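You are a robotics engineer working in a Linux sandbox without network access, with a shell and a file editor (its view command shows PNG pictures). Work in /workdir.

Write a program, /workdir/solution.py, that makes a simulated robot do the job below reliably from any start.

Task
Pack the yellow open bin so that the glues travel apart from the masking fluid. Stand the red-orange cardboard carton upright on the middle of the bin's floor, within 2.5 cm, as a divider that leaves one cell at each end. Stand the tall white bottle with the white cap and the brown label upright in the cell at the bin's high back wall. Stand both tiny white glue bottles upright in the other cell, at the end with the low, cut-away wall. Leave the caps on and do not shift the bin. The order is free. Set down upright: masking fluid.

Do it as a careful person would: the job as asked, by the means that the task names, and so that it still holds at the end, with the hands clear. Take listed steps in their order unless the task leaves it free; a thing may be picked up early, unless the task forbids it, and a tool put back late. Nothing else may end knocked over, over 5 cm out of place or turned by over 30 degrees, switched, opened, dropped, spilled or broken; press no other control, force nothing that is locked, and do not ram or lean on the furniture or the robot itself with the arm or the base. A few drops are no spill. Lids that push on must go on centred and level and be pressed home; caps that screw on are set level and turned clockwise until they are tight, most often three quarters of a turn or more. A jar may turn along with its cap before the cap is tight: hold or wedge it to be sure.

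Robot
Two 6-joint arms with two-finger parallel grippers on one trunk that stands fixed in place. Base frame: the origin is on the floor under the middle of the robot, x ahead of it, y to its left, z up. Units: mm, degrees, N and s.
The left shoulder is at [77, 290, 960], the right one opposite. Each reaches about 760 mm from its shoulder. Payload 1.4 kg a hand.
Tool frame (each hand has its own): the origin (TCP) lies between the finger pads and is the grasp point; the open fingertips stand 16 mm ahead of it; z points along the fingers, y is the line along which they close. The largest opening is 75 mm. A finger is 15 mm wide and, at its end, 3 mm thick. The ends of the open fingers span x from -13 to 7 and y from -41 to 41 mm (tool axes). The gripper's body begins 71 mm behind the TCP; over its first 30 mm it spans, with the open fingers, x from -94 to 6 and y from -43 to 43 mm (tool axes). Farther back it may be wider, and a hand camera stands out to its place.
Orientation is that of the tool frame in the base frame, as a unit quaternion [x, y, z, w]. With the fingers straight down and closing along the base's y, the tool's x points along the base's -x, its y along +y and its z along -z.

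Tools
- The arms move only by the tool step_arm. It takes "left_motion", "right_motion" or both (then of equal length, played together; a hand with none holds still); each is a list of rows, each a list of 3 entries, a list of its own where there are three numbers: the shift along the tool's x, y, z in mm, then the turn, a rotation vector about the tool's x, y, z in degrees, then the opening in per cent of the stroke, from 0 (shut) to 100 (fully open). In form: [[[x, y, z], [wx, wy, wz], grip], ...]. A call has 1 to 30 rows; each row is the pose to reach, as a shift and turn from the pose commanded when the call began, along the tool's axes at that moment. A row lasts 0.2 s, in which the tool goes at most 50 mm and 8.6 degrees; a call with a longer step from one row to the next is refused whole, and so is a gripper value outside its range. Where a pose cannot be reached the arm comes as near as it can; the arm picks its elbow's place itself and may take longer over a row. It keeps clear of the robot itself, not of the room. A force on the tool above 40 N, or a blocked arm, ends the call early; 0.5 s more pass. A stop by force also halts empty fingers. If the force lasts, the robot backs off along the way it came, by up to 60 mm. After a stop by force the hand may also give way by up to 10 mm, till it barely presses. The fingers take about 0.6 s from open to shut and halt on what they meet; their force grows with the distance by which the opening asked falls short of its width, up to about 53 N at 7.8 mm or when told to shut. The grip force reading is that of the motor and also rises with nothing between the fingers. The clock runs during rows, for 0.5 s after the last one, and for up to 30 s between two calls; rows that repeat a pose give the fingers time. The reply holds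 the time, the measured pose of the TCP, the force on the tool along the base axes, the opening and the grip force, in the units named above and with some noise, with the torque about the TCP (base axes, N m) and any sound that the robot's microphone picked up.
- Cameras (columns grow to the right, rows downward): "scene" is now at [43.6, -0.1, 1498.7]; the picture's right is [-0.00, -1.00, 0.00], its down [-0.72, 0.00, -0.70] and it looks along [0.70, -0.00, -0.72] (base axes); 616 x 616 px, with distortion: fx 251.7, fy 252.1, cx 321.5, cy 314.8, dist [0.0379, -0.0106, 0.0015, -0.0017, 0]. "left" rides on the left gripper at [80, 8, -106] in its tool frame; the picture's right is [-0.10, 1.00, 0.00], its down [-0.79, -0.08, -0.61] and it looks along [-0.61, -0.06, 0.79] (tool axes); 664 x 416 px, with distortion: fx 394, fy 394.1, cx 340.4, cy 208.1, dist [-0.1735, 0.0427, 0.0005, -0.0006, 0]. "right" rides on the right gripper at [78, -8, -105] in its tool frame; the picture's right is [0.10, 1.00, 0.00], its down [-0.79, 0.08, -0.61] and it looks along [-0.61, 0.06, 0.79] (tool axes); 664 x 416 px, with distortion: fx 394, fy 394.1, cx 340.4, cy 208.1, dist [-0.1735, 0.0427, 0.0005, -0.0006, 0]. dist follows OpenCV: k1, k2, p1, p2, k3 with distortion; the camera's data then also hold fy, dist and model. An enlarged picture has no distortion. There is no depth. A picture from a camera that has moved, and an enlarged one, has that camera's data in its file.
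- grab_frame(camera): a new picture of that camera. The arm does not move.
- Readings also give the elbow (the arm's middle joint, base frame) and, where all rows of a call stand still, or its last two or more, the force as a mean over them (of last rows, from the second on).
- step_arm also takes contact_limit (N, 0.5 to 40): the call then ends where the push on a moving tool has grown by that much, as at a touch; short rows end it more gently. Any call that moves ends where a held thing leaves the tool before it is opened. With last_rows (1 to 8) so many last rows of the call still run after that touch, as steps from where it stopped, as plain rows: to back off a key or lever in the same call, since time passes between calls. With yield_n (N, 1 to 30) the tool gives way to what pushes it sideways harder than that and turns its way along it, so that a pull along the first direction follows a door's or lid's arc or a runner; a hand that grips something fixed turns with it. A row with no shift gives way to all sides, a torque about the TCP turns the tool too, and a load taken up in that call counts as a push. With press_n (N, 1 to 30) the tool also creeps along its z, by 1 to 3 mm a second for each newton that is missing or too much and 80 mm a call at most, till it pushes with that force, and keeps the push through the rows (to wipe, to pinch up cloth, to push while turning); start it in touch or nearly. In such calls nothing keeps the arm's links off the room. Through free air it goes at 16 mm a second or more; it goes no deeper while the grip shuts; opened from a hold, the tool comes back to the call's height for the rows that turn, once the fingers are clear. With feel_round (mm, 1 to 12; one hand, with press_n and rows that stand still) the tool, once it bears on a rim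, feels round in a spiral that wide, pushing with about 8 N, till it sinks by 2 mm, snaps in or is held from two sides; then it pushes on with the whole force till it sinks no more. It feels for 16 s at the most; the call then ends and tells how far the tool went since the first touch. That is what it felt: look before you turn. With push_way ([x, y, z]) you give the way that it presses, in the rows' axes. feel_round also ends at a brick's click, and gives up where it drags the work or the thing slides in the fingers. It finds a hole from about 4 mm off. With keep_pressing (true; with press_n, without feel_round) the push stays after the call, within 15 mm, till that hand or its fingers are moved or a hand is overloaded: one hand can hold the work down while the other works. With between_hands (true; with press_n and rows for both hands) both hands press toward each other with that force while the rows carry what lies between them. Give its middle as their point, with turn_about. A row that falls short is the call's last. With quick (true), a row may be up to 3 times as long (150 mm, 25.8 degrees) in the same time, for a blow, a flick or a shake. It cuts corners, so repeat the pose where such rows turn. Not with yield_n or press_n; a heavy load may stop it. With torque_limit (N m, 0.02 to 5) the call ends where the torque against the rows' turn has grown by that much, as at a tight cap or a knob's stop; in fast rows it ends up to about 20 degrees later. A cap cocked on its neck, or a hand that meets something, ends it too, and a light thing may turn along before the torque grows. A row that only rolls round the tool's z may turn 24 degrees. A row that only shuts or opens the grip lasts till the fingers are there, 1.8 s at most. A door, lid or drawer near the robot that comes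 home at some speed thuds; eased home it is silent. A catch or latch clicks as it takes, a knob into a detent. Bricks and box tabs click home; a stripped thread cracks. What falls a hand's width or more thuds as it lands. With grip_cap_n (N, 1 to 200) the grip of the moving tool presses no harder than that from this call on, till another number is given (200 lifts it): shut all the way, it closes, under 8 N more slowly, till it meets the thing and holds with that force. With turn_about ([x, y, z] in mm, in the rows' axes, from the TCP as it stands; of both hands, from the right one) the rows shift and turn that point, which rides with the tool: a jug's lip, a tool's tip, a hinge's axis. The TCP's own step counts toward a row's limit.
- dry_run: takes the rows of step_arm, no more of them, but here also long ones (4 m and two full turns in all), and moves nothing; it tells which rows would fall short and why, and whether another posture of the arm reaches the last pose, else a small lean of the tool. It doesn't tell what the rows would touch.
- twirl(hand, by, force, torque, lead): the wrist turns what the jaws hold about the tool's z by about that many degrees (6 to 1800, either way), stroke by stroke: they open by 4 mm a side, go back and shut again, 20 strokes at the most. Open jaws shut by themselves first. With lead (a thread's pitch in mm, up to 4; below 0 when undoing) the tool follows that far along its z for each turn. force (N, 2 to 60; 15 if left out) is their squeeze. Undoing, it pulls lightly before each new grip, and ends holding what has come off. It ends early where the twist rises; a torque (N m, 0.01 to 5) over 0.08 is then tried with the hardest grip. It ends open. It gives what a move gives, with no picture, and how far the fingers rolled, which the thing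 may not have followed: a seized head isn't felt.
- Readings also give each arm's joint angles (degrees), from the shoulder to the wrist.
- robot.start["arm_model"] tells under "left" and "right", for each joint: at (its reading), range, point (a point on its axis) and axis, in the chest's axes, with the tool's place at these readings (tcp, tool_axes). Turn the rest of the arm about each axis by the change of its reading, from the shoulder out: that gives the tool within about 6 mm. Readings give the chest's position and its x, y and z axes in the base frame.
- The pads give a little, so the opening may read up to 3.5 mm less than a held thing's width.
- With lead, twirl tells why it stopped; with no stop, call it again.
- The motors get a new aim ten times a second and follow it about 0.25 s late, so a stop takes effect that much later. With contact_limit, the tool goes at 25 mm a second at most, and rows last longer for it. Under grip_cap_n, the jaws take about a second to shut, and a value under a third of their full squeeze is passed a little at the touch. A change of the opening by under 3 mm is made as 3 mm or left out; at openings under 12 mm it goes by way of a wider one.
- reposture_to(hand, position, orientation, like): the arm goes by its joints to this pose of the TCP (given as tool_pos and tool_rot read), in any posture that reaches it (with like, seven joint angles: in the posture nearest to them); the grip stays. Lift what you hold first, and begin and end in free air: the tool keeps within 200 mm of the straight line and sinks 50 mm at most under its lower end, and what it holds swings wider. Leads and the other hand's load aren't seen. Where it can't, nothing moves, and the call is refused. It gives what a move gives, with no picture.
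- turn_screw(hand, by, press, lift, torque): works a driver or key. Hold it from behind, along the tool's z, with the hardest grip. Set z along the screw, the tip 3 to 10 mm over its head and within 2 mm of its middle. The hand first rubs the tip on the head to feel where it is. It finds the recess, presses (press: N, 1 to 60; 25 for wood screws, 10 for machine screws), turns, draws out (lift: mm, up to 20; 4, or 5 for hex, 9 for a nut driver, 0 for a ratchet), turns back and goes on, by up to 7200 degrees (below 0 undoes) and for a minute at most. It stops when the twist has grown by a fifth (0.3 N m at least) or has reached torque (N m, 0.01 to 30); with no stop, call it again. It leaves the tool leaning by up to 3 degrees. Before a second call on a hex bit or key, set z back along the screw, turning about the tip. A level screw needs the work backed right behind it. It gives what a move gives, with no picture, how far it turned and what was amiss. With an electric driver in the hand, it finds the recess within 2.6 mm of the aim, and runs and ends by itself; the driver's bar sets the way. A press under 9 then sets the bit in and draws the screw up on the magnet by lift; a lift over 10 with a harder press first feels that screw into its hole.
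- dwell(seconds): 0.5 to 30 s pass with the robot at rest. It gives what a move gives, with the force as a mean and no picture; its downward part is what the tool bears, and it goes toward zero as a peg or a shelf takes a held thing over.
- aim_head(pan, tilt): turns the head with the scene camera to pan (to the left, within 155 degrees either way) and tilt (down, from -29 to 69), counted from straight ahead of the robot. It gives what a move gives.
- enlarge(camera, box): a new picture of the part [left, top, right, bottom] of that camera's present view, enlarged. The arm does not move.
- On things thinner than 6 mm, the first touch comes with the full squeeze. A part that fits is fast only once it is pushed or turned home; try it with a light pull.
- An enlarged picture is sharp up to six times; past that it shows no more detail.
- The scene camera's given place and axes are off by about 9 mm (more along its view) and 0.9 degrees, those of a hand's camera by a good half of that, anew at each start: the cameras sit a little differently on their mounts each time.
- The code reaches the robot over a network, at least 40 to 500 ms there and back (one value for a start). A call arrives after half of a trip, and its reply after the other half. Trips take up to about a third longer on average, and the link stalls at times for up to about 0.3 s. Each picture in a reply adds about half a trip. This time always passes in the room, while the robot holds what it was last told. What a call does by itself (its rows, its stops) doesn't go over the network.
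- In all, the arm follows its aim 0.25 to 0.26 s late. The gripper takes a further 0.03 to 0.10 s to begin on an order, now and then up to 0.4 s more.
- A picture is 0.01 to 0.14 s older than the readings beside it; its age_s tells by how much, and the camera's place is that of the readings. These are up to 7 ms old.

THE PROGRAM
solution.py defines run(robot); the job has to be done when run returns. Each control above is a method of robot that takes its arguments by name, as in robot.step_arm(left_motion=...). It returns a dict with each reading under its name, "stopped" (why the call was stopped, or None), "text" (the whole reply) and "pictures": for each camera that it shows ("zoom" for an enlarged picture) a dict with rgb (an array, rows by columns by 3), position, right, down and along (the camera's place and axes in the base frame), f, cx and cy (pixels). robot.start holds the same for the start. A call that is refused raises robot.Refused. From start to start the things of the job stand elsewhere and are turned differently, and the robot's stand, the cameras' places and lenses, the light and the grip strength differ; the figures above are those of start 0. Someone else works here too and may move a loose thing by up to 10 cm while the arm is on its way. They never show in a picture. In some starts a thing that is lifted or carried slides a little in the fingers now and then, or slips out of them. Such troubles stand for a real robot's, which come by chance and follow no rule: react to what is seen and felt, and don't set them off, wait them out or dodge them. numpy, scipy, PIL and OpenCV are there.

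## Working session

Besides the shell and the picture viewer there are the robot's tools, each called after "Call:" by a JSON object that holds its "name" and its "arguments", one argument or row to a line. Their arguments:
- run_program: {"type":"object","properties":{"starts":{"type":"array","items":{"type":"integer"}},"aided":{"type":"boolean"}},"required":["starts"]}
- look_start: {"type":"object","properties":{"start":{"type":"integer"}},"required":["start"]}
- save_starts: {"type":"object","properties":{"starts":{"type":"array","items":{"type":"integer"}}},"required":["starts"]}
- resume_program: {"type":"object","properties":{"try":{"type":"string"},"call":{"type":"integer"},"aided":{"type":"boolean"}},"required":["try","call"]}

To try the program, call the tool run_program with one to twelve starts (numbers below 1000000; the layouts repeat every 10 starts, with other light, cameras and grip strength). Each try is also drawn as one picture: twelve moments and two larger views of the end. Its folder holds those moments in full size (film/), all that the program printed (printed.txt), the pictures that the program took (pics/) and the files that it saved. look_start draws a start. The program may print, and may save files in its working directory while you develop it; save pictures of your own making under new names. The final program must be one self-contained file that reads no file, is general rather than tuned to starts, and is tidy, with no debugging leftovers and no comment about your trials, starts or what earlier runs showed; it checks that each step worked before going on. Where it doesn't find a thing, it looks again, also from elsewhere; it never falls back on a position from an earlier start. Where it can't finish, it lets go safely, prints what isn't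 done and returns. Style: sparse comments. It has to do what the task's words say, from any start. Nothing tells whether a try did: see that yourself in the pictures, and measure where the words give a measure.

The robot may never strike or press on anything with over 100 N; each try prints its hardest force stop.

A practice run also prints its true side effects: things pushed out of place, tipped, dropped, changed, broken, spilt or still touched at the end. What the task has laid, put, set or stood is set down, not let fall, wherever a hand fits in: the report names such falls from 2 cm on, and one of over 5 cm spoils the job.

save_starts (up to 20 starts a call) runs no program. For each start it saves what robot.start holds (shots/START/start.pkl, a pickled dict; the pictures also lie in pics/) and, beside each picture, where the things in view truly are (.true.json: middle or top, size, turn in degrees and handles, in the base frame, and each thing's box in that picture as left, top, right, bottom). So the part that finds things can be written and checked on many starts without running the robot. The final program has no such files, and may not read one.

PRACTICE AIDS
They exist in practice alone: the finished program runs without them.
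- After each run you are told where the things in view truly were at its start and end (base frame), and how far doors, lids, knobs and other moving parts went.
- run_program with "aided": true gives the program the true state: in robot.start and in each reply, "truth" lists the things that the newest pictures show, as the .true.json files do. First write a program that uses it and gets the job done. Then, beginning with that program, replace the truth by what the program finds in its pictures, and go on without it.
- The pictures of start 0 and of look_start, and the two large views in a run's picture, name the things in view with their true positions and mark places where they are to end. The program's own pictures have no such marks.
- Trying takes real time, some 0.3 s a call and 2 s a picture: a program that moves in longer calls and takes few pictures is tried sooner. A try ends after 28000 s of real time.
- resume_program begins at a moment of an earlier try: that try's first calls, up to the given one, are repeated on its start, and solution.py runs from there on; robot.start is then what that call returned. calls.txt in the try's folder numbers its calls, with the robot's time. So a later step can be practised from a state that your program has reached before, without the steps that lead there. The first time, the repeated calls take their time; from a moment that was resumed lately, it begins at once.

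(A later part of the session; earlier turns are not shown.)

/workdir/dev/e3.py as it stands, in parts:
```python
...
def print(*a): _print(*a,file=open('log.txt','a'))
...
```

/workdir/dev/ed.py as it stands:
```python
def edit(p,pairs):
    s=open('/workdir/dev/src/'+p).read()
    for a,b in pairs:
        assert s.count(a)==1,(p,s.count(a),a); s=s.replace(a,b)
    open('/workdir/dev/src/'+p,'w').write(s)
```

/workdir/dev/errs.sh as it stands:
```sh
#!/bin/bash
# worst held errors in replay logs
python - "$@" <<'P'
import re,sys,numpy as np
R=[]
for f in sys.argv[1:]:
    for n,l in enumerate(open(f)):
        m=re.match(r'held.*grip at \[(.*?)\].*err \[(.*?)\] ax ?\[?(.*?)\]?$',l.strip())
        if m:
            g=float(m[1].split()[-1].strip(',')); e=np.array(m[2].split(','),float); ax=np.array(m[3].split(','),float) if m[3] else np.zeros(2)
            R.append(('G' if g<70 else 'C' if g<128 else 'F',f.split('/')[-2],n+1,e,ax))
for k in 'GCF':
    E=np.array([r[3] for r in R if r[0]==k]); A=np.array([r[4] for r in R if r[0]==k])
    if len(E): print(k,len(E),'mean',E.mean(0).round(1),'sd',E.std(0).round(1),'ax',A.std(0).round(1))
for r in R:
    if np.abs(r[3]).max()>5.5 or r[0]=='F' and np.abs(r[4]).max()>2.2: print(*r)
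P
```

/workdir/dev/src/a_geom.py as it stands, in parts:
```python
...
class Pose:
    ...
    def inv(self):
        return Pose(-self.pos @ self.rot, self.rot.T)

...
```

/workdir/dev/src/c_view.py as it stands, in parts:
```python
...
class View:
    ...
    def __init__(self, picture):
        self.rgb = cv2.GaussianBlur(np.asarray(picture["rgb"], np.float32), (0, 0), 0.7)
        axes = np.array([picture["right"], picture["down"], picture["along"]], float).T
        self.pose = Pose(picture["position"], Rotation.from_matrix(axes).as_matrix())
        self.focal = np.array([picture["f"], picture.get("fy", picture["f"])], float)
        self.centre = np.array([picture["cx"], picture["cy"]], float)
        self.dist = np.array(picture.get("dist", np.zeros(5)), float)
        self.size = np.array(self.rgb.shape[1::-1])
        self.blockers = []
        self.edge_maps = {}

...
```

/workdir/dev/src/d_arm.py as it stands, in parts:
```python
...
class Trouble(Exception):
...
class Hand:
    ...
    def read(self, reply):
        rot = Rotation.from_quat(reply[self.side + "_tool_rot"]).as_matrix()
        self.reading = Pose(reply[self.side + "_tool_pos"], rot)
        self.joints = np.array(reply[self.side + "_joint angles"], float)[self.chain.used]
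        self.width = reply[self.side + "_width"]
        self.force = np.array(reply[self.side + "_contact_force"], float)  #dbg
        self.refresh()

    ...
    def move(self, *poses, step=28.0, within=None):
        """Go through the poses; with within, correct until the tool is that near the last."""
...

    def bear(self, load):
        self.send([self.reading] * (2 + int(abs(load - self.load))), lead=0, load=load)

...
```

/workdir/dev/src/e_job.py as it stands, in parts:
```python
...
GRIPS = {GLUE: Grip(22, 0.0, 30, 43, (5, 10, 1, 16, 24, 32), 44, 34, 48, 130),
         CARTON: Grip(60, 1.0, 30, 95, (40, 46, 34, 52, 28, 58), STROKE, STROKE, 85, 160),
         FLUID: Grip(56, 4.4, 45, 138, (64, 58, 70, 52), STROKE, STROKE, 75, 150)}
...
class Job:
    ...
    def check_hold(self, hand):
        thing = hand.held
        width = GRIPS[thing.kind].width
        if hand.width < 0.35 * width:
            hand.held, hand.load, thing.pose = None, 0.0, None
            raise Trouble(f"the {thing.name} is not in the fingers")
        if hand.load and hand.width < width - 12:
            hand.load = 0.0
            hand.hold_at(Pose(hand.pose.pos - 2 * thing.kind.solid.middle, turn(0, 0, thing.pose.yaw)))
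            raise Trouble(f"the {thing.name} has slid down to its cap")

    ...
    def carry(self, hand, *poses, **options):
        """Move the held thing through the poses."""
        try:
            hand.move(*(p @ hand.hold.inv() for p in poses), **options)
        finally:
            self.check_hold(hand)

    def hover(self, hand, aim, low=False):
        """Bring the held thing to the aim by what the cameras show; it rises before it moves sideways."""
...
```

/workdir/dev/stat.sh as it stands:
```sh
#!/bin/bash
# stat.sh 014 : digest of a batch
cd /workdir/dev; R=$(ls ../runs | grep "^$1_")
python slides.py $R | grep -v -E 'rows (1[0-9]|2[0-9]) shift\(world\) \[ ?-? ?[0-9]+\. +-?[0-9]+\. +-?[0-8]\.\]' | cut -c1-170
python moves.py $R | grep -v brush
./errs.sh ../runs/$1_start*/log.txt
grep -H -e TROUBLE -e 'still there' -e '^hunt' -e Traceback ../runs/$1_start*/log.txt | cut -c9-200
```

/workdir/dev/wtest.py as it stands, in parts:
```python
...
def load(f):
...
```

View /workdir/runs/019_start45/film.png

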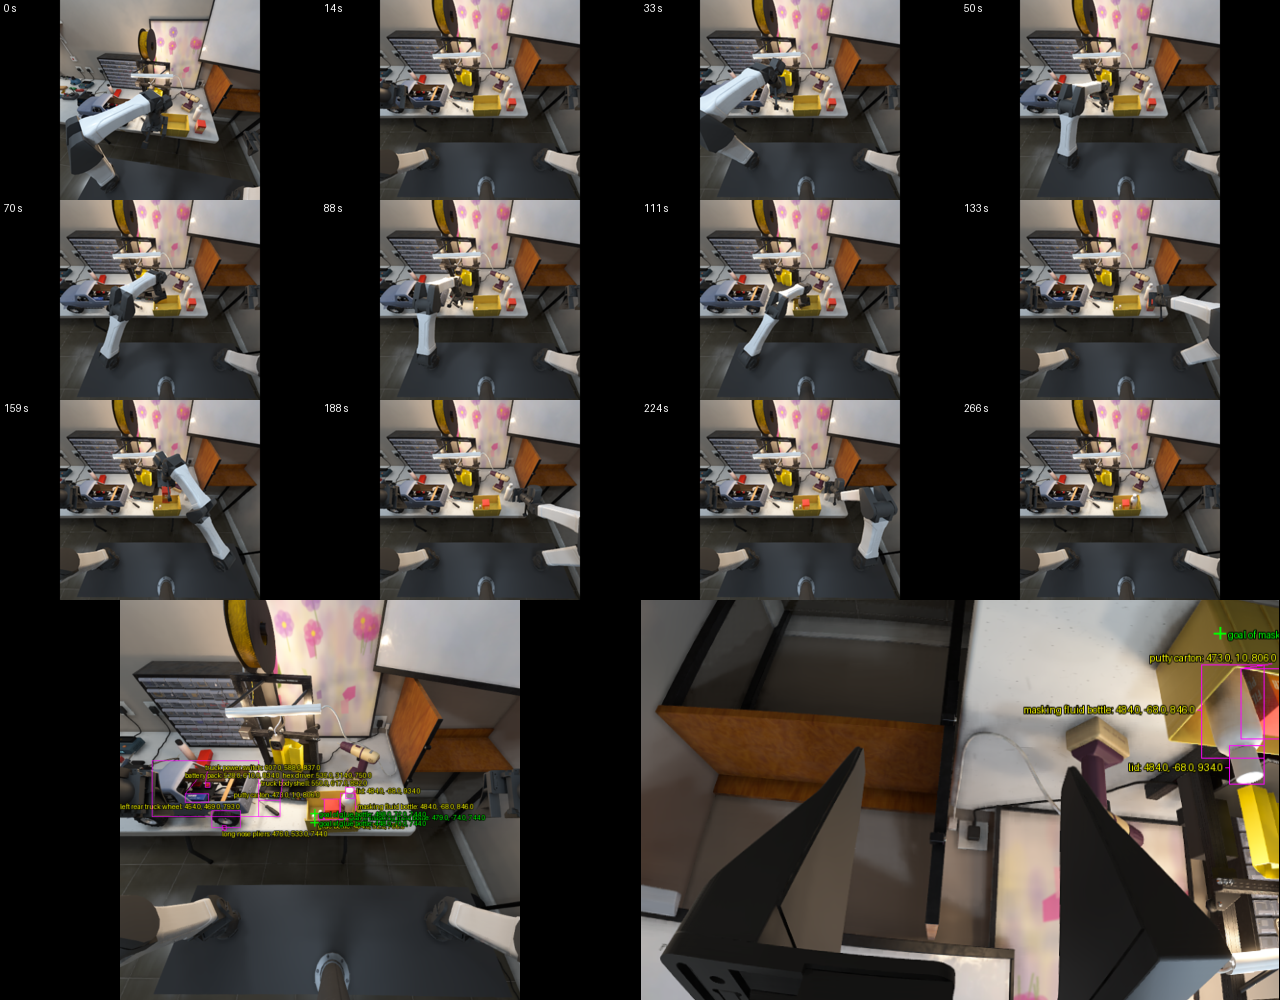

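```bash
cd /workdir/runs; ls 019_start44/pics | grep png | tr '\n' ' '; echo; sed -n 105,165p 019_start44/calls.txt | tr '\n' ';'; echo; echo;  ls 019_start45/pics | grep png | tr '\n' ' '; echo; sed -n 140,213p 019_start45/calls.txt | tr '\n' ';'
```

```text
000_left.png 000_right.png 000_scene.png 007_scene.png 008_zoom.png 009_zoom.png 011_zoom.png 012_zoom.png 013_zoom.png 014_zoom.png 015_zoom.png 016_zoom.png 017_zoom.png 018_zoom.png 020_zoom.png 021_zoom.png 022_zoom.png 023_zoom.png 024_zoom.png 027_left.png 031_left.png 033_left.png 039_left.png 045_left.png 048_left.png 051_left.png 053_left.png 056_left.png 066_zoom.png 067_zoom.png 068_zoom.png 069_zoom.png 070_zoom.png 074_left.png 077_left.png 080_left.png 086_left.png 088_left.png 091_left.png 094_left.png 097_left.png 107_zoom.png 108_zoom.png 109_zoom.png 110_zoom.png 111_zoom.png 113_right.png 117_right.png 119_right.png 125_right.png 133_right.png 134_zoom.png 143_zoom.png 144_zoom.png 145_zoom.png 146_zoom.png 147_zoom.png 148_zoom.png 149_zoom.png 150_zoom.png 151_zoom.png 152_zoom.png 156_right.png 159_right.png 164_right.png 169_right.png 170_zoom.png 173_right.png 174_zoom.png 176_right.png 177_zoom.png 179_right.png 180_zoom.png 183_right.png 184_zoom.png 186_right.png 187_zoom.png 196_zoom.png 197_zoom.png 198_zoom.png 199_zoom.png 200_zoom.png 203_right.png 206_right.png 208_right.png 213_right.png 214_zoom.png 217_right.png 218_zoom.png 220_right.png 221_zoom.png 224_right.png 225_zoom.png 227_right.png 228_zoom.png 238_zoom.png 239_zoom.png 240_zoom.png 241_zoom.png 242_zoom.png 
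105 141.7 s step_arm;106 142.5 s step_arm;107 143.6 s step_arm;108 144.6 s step_arm;109 145.8 s step_arm;110 147.2 s step_arm;111 147.3 s grab_frame;112 147.8 s enlarge;113 150.1 s step_arm;114 152.0 s step_arm;115 153.0 s step_arm;116 154.8 s step_arm;117 156.1 s step_arm;118 157.1 s step_arm;119 159.6 s step_arm;120 159.7 s enlarge;121 159.9 s enlarge;122 160.1 s enlarge;123 160.3 s enlarge;124 160.5 s enlarge;125 160.6 s enlarge;126 160.9 s enlarge;127 162.1 s enlarge;128 162.2 s enlarge;129 162.4 s enlarge;130 165.4 s step_arm;131 167.2 s step_arm;132 167.3 s grab_frame;133 169.7 s step_arm;134 170.5 s step_arm;135 170.6 s grab_frame;136 173.1 s step_arm;137 173.9 s step_arm;138 174.7 s step_arm;139 174.8 s grab_frame;140 177.0 s step_arm;141 178.0 s step_arm;142 179.2 s step_arm;143 180.6 s step_arm;144 180.7 s grab_frame;145 181.2 s enlarge;146 184.2 s step_arm;147 184.2 s grab_frame;148 184.9 s enlarge;149 190.1 s step_arm;150 190.2 s grab_frame;151 190.7 s enlarge;152 192.4 s step_arm;153 192.5 s grab_frame;154 193.1 s enlarge;155 195.9 s step_arm;156 196.0 s grab_frame;157 196.5 s enlarge;158 198.5 s step_arm;159 198.6 s grab_frame;160 199.1 s enlarge;161 201.2 s step_arm;162 202.4 s step_arm;163 203.6 s step_arm;164 205.4 s step_arm;165 206.6 s step_arm;

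000_left.png 000_right.png 000_scene.png 007_scene.png 008_zoom.png 009_zoom.png 011_zoom.png 012_zoom.png 013_zoom.png 014_zoom.png 015_zoom.png 016_zoom.png 017_zoom.png 019_zoom.png 020_zoom.png 021_zoom.png 022_zoom.png 023_zoom.png 024_zoom.png 025_zoom.png 026_zoom.png 029_left.png 033_left.png 035_left.png 044_left.png 049_left.png 051_left.png 054_left.png 056_left.png 067_zoom.png 068_zoom.png 069_zoom.png 070_zoom.png 071_zoom.png 076_left.png 078_left.png 082_left.png 088_left.png 090_left.png 093_left.png 095_left.png 105_zoom.png 106_zoom.png 107_zoom.png 108_zoom.png 109_zoom.png 112_right.png 115_right.png 120_right.png 124_right.png 130_right.png 131_zoom.png 134_right.png 135_zoom.png 137_right.png 138_zoom.png 144_right.png 145_zoom.png 149_right.png 150_zoom.png 153_right.png 154_zoom.png 163_zoom.png 164_zoom.png 165_zoom.png 166_zoom.png 167_zoom.png 171_right.png 173_right.png 177_right.png 190_zoom.png 191_zoom.png 192_zoom.png 193_zoom.png 194_zoom.png 195_zoom.png 196_zoom.png 197_zoom.png 198_zoom.png 199_zoom.png 202_right.png 204_right.png 208_right.png 213_right.png 214_zoom.png 216_right.png 217_zoom.png 220_right.png 221_zoom.png 224_right.png 225_zoom.png 227_right.png 228_zoom.png 230_right.png 231_zoom.png 240_zoom.png 241_zoom.png 242_zoom.png 243_zoom.png 244_zoom.png 
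140 183.7 s enlarge;141 184.0 s enlarge;142 184.3 s enlarge;143 186.7 s step_arm;144 188.4 s step_arm;145 188.6 s grab_frame;146 191.0 s step_arm;147 191.1 s grab_frame;148 192.5 s step_arm;149 193.4 s step_arm;150 195.5 s step_arm;151 195.7 s grab_frame;152 197.1 s step_arm;153 198.2 s step_arm;154 200.1 s step_arm;155 201.6 s step_arm;156 202.8 s step_arm;157 204.3 s step_arm;158 206.0 s step_arm;159 207.3 s step_arm;160 208.3 s step_arm;161 211.1 s step_arm;162 211.2 s enlarge;163 211.5 s enlarge;164 211.8 s enlarge;165 212.1 s enlarge;166 212.4 s enlarge;167 212.7 s enlarge;168 212.9 s enlarge;169 214.2 s enlarge;170 214.5 s enlarge;171 214.8 s enlarge;172 217.2 s step_arm;173 218.9 s step_arm;174 219.1 s grab_frame;175 221.1 s step_arm;176 221.2 s grab_frame;177 223.7 s step_arm;178 224.6 s step_arm;179 224.7 s grab_frame;180 226.3 s step_arm;181 227.4 s step_arm;182 229.3 s step_arm;183 230.8 s step_arm;184 231.0 s grab_frame;185 231.4 s enlarge;186 234.5 s step_arm;187 234.7 s grab_frame;188 235.1 s enlarge;189 239.4 s step_arm;190 239.6 s grab_frame;191 240.0 s enlarge;192 242.0 s step_arm;193 242.8 s step_arm;194 243.0 s grab_frame;195 243.5 s enlarge;196 246.6 s step_arm;197 246.8 s grab_frame;198 247.4 s enlarge;199 249.9 s step_arm;200 250.1 s grab_frame;201 250.8 s enlarge;202 253.5 s step_arm;203 255.4 s step_arm;204 256.5 s step_arm;205 258.2 s step_arm;206 259.7 s step_arm;207 261.8 s step_arm;208 264.8 s step_arm;209 265.0 s enlarge;210 265.3 s enlarge;211 265.6 s enlarge;212 265.9 s enlarge;213 266.2 s enlarge;
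```

```bash
cd /workdir/runs; python - <<'E'
import cv2, numpy as np, json
def tile(p):
    im=cv2.imread(p); h=300; im=cv2.resize(im,(int(im.shape[1]*h/im.shape[0]),h)); cv2.putText(im,p.split('/')[0][4:]+' '+p.split('/')[-1],(4,18),0,0.55,(255,0,255),2); return im
rows=[[f'019_start44/pics/{n}.png' for n in ('125_right','133_right','134_zoom','146_zoom')],[f'019_start45/pics/{n}.png' for n in ('173_right','177_right','194_zoom','197_zoom')]]
R=[np.hstack([tile(p) for p in r]) for r in rows]
cv2.imwrite('../dev/m0.png',np.vstack(R))
for r in rows:
    for p in r[:2]: print(p, json.load(open(p[:-3]+'json'))['position'])
E
```

```text
019_start44/pics/125_right.png [393.6, -214.4, 857.3]
019_start44/pics/133_right.png [397.9, -216.0, 897.8]
019_start45/pics/173_right.png [413.1, -256.9, 891.4]
019_start45/pics/177_right.png [477.0, -239.6, 856.5]
```

View /workdir/dev/m0.png

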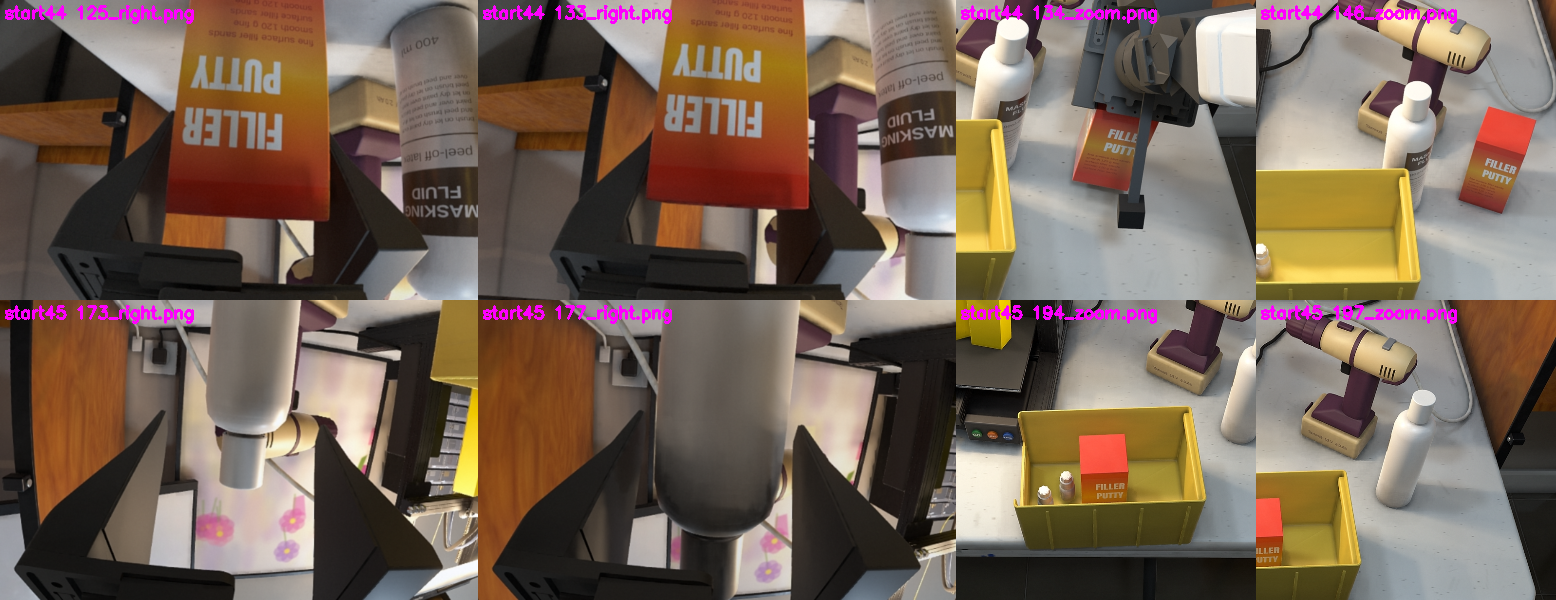

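```bash
cd /workdir/dev; python - <<'E'
from ed import edit
edit('d_arm.py',[('''    def bear(self, load):''','''    def wait(self):
        self.read(self.robot.dwell(seconds=1.0))

    def bear(self, load):''')])
edit('e_job.py',[('''        width = GRIPS[thing.kind].width
        if hand.width < 0.35 * width:''','''        width = GRIPS[thing.kind].width
        if hand.width < width - 12:
            hand.wait()  # The fingers may still be closing.
        if hand.width < 0.35 * width:'''),
('''raise Trouble(f"the {thing.name} has slid down to its cap")''','''raise Trouble(f"the {thing.name} hangs by its top")'''),
('''            hand.move(*(p @ hand.hold.inv() for p in poses), **options)
        finally:''','''            hand.move(*(p @ hand.hold.inv() for p in poses), **options)
        except Trouble:
            hand.wait()
            raise
        finally:''')])
E
python build.py; cat build.py
```

```text
1406 lines
import glob,sys,re
s=''.join(open(f).read() for f in sorted(glob.glob('/workdir/dev/src/*.py')))
if 'final' in sys.argv: s=''.join(l for l in s.splitlines(True) if '#dbg' not in l)
else: s+=open('/workdir/dev/devtail.py').read()
open('/workdir/solution.py','w').write(s); compile(s,'solution.py','exec'); print(len(s.splitlines()),'lines')
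```

Call:
{"name": "run_program", "arguments": {
  "starts": [44,45],
  "aided": true
}}

```text
start 44: the program ran to its end; ended at 208 s after 173 calls; force stops 0; side effects: none; picture: runs/020_start44/film.png
truly, at the start (base frame, mm): putty carton middle [517.0, -239.0, 802.0], turned -105.0 degrees; parts bin top [440.0, 0.0, 744.0], turned 180.0 degrees; masking fluid bottle middle [559.0, -123.0, 842.0], turned -2.0 degrees; glue bottle middle [408.0, 174.0, 762.0], turned -90.0 degrees; glue bottle middle [434.0, 234.0, 762.0], turned -90.0 degrees; lid middle [408.0, 174.0, 784.0], turned -90.0 degrees; lid middle [434.0, 234.0, 784.0], turned -90.0 degrees; hex driver middle [485.0, 314.0, 750.0], turned 54.0 degrees; print button middle [528.0, 192.0, 770.0], slid to -0.0 (shut 0.0, open 3.0); preheat button middle [526.0, 168.0, 770.0], slid to -0.0 (shut 0.0, open 3.0); cool button middle [523.0, 144.0, 770.0], slid to -0.0 (shut 0.0, open 3.0); printer power switch middle [535.0, 106.0, 765.0], turned to 12.0 degrees (shut -12.0, open 12.0); parts bin middle [440.0, 0.0, 802.0], turned 180.0 degrees; print head middle [647.0, 231.0, 1011.0], slid to -0.0 (shut -90.0, open 30.0); left rear truck wheel middle [404.0, 469.0, 793.0], turned to 0.0 degrees (shut 0.0, open 360.0); pleated test print middle [688.0, 212.0, 913.0], turned -89.0 degrees
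truly, at the end (base frame, mm): putty carton middle [437.0, 0.0, 806.0], turned -90.0 degrees; masking fluid bottle middle [443.0, -67.0, 846.0], turned 65.0 degrees; glue bottle middle [428.0, 88.0, 766.0], turned 170.0 degrees; glue bottle middle [450.0, 56.0, 766.0], turned -172.0 degrees; left rear truck wheel middle [404.0, 469.0, 793.0], turned to 0.0 degrees (shut 0.0, open 360.0); truck body shell middle [500.0, 617.0, 892.0], turned -90.0 degrees; battery pack middle [478.0, 610.0, 834.0], turned -90.0 degrees; long nose pliers middle [426.0, 533.0, 744.0], turned -90.0 degrees; hex driver middle [485.0, 314.0, 750.0], turned 54.0 degrees; truck power switch middle [557.0, 588.0, 837.0], turned to -12.0 degrees (shut -12.0, open 12.0); print head middle [647.0, 231.0, 1011.0], slid to -0.0 (shut -90.0, open 30.0); lid middle [443.0, -67.0, 934.0], turned 65.0 degrees; model truck middle [500.0, 641.0, 834.0], turned -90.0 degrees; light bar switch middle [562.0, 354.0, 765.0], turned to 12.0 degrees (shut -12.0, open 12.0); right rear truck wheel middle [596.0, 469.0, 793.0], turned to 0.0 degrees (shut 0.0, open 360.0)
truly, parts that move: print button slides from 0 (shut) to 3 (open) mm: -0 at the start, -0 to -0 on the way, -0 at the end; preheat button slides from 0 (shut) to 3 (open) mm: -0 at the start, -0 to -0 on the way, -0 at the end; cool button slides from 0 (shut) to 3 (open) mm: -0 at the start, -0 to -0 on the way, -0 at the end; printer power switch turns from -12 (shut) to 12 (open) degrees: 12 at the start, 12 to 12 on the way, 12 at the end; print head slides from -90 (shut) to 30 (open) mm: -0 at the start, -0 to -0 on the way, -0 at the end; left rear truck wheel turns from 0 (shut) to 360 (open) degrees: 0 at the start, 0 to 0 on the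 way, 0 at the end; right rear truck wheel turns from 0 (shut) to 360 (open) degrees: 0 at the start, 0 to 0 on the way, 0 at the end; truck power switch turns from -12 (shut) to 12 (open) degrees: -12 at the start, -12 to -12 on the way, -12 at the end
the bin is packed

start 45: the program ran to its end; ended at 256 s after 209 calls; force stops 0; side effects: none; picture: runs/020_start45/film.png
truly, at the start (base frame, mm): putty carton middle [489.0, -226.0, 802.0], turned -1.0 degrees; parts bin top [476.0, -4.0, 744.0], turned -178.0 degrees; masking fluid bottle middle [606.0, -214.0, 842.0], turned 156.0 degrees; glue bottle middle [458.0, 174.0, 762.0], turned -90.0 degrees; lid middle [458.0, 174.0, 784.0], turned -90.0 degrees; parts bin middle [476.0, -4.0, 802.0], turned -178.0 degrees; cool button middle [573.0, 144.0, 770.0], slid to -0.0 (shut 0.0, open 3.0); preheat button middle [576.0, 168.0, 770.0], slid to -0.0 (shut 0.0, open 3.0); lid middle [606.0, -214.0, 930.0], turned 156.0 degrees; print button middle [578.0, 192.0, 770.0], slid to -0.0 (shut 0.0, open 3.0); hex driver middle [535.0, 314.0, 750.0], turned 54.0 degrees
truly, at the end (base frame, mm): putty carton middle [473.0, 0.0, 806.0], turned 3.0 degrees; masking fluid bottle middle [487.0, -67.0, 846.0], turned -143.0 degrees; glue bottle middle [464.0, 80.0, 766.0], turned 171.0 degrees; glue bottle middle [482.0, 51.0, 766.0], turned -164.0 degrees; left rear truck wheel middle [454.0, 469.0, 793.0], turned to 0.0 degrees (shut 0.0, open 360.0); truck body shell middle [550.0, 617.0, 892.0], turned -90.0 degrees; battery pack middle [528.0, 610.0, 834.0], turned -90.0 degrees; long nose pliers middle [476.0, 533.0, 744.0], turned -90.0 degrees; lid middle [487.0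, -67.0, 934.0], turned -143.0 degrees; hex driver middle [535.0, 314.0, 750.0], turned 54.0 degrees; truck power switch middle [607.0, 588.0, 837.0], turned to -12.0 degrees (shut -12.0, open 12.0)
truly, parts that move: cool button slides from 0 (shut) to 3 (open) mm: -0 at the start, -0 to -0 on the way, -0 at the end; preheat button slides from 0 (shut) to 3 (open) mm: -0 at the start, -0 to -0 on the way, -0 at the end; print button slides from 0 (shut) to 3 (open) mm: -0 at the start, -0 to -0 on the way, -0 at the end; left rear truck wheel turns from 0 (shut) to 360 (open) degrees: 0 at the start, 0 to 0 on the way, 0 at the end; print head slides from -90 (shut) to 30 (open) mm: -0 at the start, -0 to -0 on the way, -0 at the end; light bar switch turns from -12 (shut) to 12 (open) degrees: 12 at the start, 12 to 12 on the way, 12 at the end; print bed slides from -30 (shut) to 110 (open) mm: 0 at the start, 0 to 0 on the way, 0 at the end; printer power switch turns from -12 (shut) to 12 (open) degrees: 12 at the start, 12 to 12 on the way, 12 at the end
the masking fluid is not in the fingers
the bin is packed
```

```bash
cd /workdir; grep -n -B12 -A14 TROUBLE runs/020_start45/log.txt | grep -v -e 'option' -e '   slide' -e 'look ' | cut -c1-220; cd dev; ./stat.sh 020; cat slides.py
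```

```text
277-right 1 to [ 536.8 -241.2  913.7] miss [ 3.3  0.1  3.3 -0.3 -0.7 -0.2] F [0.9, -0.7, 1.0] w 74.6 None 175.4
278-right 1 to [ 534.8 -241.8  911.5] miss [ 1.4 -0.5  1.1 -0.2 -0.3 -0.2] F [ 5.9  0.  -1.9] w 74.6 None 176.3
279-right 1 to [ 531.7 -240.3  908.6] miss [-1.6  1.  -1.9  0.3  0.4  0.3] F [ 2.9 -0.3 -3.9] w 74.6 None 177.2
280-right 1 to [ 533.2 -241.6  910.5] miss [-0.25, -0.29, 0.09, 0.07, -0.16, -0.15] F [-1.4 -0.3 -3.8] w 74.6 None 178.3
281-right 7 to [ 600.4 -230.2  877.3] miss [0.5, -0.36, -0.3, 0.05, -0.01, 0.0] F [-7.6 -0.9  1.2] w 74.6 None 180.3
283-sight [-0.05, -0.01, 0.0] 0.77 [0.46]
284-PIC 36
285-right 2 to [ 600.2 -230.7  876.9] miss [ 0.3 -1.5 -0.5 -0.   0.3 -0. ] F [-3.7 -1.5 -0.9] w 55.2 None 182.1
286-right 2 to [ 600.3 -231.1  876.7] miss [0.1, -0.4, -0.2, -0.03, -0.0, -0.16] F [-1.3 -0.5  1. ] w 55.2 None 183.2
287-right 6 to [ 601.5 -230.7  879.2] miss [ 1.1  0.4  2.5  0.1 -0.4 -0.1] F [-0.1, -0.2, -0.4] w 55.2 None 185.2
288-right 4 to [ 619.7 -227.7  961. ] miss [15.8  3.  48.   1.2 -7.8  0.2] F [-0.9 -1.1 -0.4] w 13.2 stopped in row 4 (right hand): the held thing left the tool; the commanded pose is now the measured one 187.3
289:TROUBLE the masking fluid is not in the fingers
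290-right 2 to [ 619.8 -228.   961.1] miss [0.0, 0.0, 0.0, 0.0, 0.0, 0.0] F [0.3, -0.4, -0.5] w 74.9 None 191.8
291-exit 0.0 [ 0.  0. 70.  0.  0.  0.]
292-right 5 to [ 549.2 -240.   983.2] miss [-0.76, 0.1, -0.37, -0.11, -0.0, -0.06] F [ 6.4  1.4 -1.1] w 74.9 None 193.5
293-right 3 to [ 549.2 -239.8 1054.1] miss [-0.78, 0.21, 0.54, -0.02, 0.01, 0.01] F [-3.6 -0.5 -4.3] w 74.9 None 194.8
294-right 2 to [ 524.6 -241.7 1054.1] miss [-0.4 -1.7  0.6  0.  -0.2 -0.2] F [ 3.8 -0.5  1.2] w 74.9 None 195.9
295-right 10 to [ 282.  -420.5 1097.8] miss [ 2.   0.2 -1.6  0.2  0.1  0.3] F [-0.9  2.7 -4.1] w 74.9 None 198.6
296-bin [470.8 -16.9 740. ] 92.29 0.82
297-recheck first glue [459.5  66.4 744. ] [0.01, -0.02, 0.0] 0.79 [0.83]
298-recheck second glue [477.2  38.  744. ] [-0.01, -0.02, 0.0] 0.71 [1.0]
299-recheck carton [468.6 -13.  744. ] [-0.08, 0.04, 0.0] 0.9 [0.71]
300-search masking fluid [(0.78, [602.0, -229.0, 740.0]), (0.53, [599.0, -228.0, 740.0])]
301-closer [(0.77, [602.0, -229.0, 740.0]), (0.79, [602.0, -229.0, 740.0])]
302-PIC 37
303-PIC 38
020_start45 149 stopped in row 4 (right hand): the held thing left the tool; the commanded pose is now the z 974.7
020_start45 149 masking fluid bottle rows 4 shift(world) [-23.  -4. -84.] tool [88.  1. -1.] tilt 0 0 foot 0.0 w 13.2
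020_start45 5 glue bottle moved 65.4 to [484. 234. 762.] tilt 0 tool [ 278. -420. 1101.]
G 19 mean [0.7 1.  1. ] sd [0.9 1.2 1.1] ax [1.  1.5]
C 11 mean [0.3 2.6 0.3] sd [1.5 1.7 0.9] ax [0. 0.]
F 11 mean [ 0.  -0.4 -1.6] sd [0.8 1.1 1.1] ax [0.3 0.5]
020_start45/log.txt:TROUBLE the masking fluid is not in the fingers
from lib import *
for run in sys.argv[1:]:
    st,calls=load_rec(run); held={}; last={}
    pos={}
    for i,(n,kw,o) in enumerate(calls):
        T=o.get('truth') or []; T=T.get('things',[]) if isinstance(T,dict) else T
        for t in T:
            if t['name'] in('putty carton','masking fluid bottle','parts bin') and 'foot_top_z' in t or t['name']=='parts bin' and 'centre' in t:
                c=np.array(t['centre']); k=t['name']
                if k in pos and not any(held.get(s)==k for s in held) and np.linalg.norm(c-pos[k])>8: print(run,i,'MOVED',k,pos[k],c,t.get('tilt'))
                pos[k]=c
        if n!='step_arm': continue
        side='left' if 'left_motion' in kw else 'right'; w=o[side+'_width']
        P=Pose(o[side+'_tool_pos'],Rotation.from_quat(o[side+'_tool_rot']).as_matrix())
        if 'grip_cap_n' in kw: held[side]='glue bottle' if w<30 else 'putty carton' if w>57 else 'masking fluid bottle'; last[side]=None
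        elif kw[side+'_motion'][-1][2]>0: held[side]=None
        if o['stopped']: print(run,i,o['stopped'][:90],'z',P.pos[2])
        if held.get(side):
            c=[t for t in T if t['name']==held[side] and 'centre' in t]
            if not c: continue
            t=min(c,key=lambda t:np.linalg.norm(t['centre']-P.pos)); p=P.local(t['centre'])
            if last[side] is not None and (np.linalg.norm(p-last[side][0])>5 or abs(t['tilt']-last[side][1])>3):
                print(run,i,held[side],'rows',len(kw[side+'_motion']),'shift(world)',(P.rot@(p-last[side][0])).round(),'tool',(p-last[side][0]).round(),'tilt',last[side][1],t['tilt'],'foot',t['foot_top_z'][0]-740,'w',w)
            last[side]=(p,t['tilt'])
```

```bash
cd /workdir/dev; python build.py final; grep -c -e 'note(' -e 'show(' -e dbg ../solution.py; cp ../solution.py final_a.py
```

```text
1321 lines
0
```

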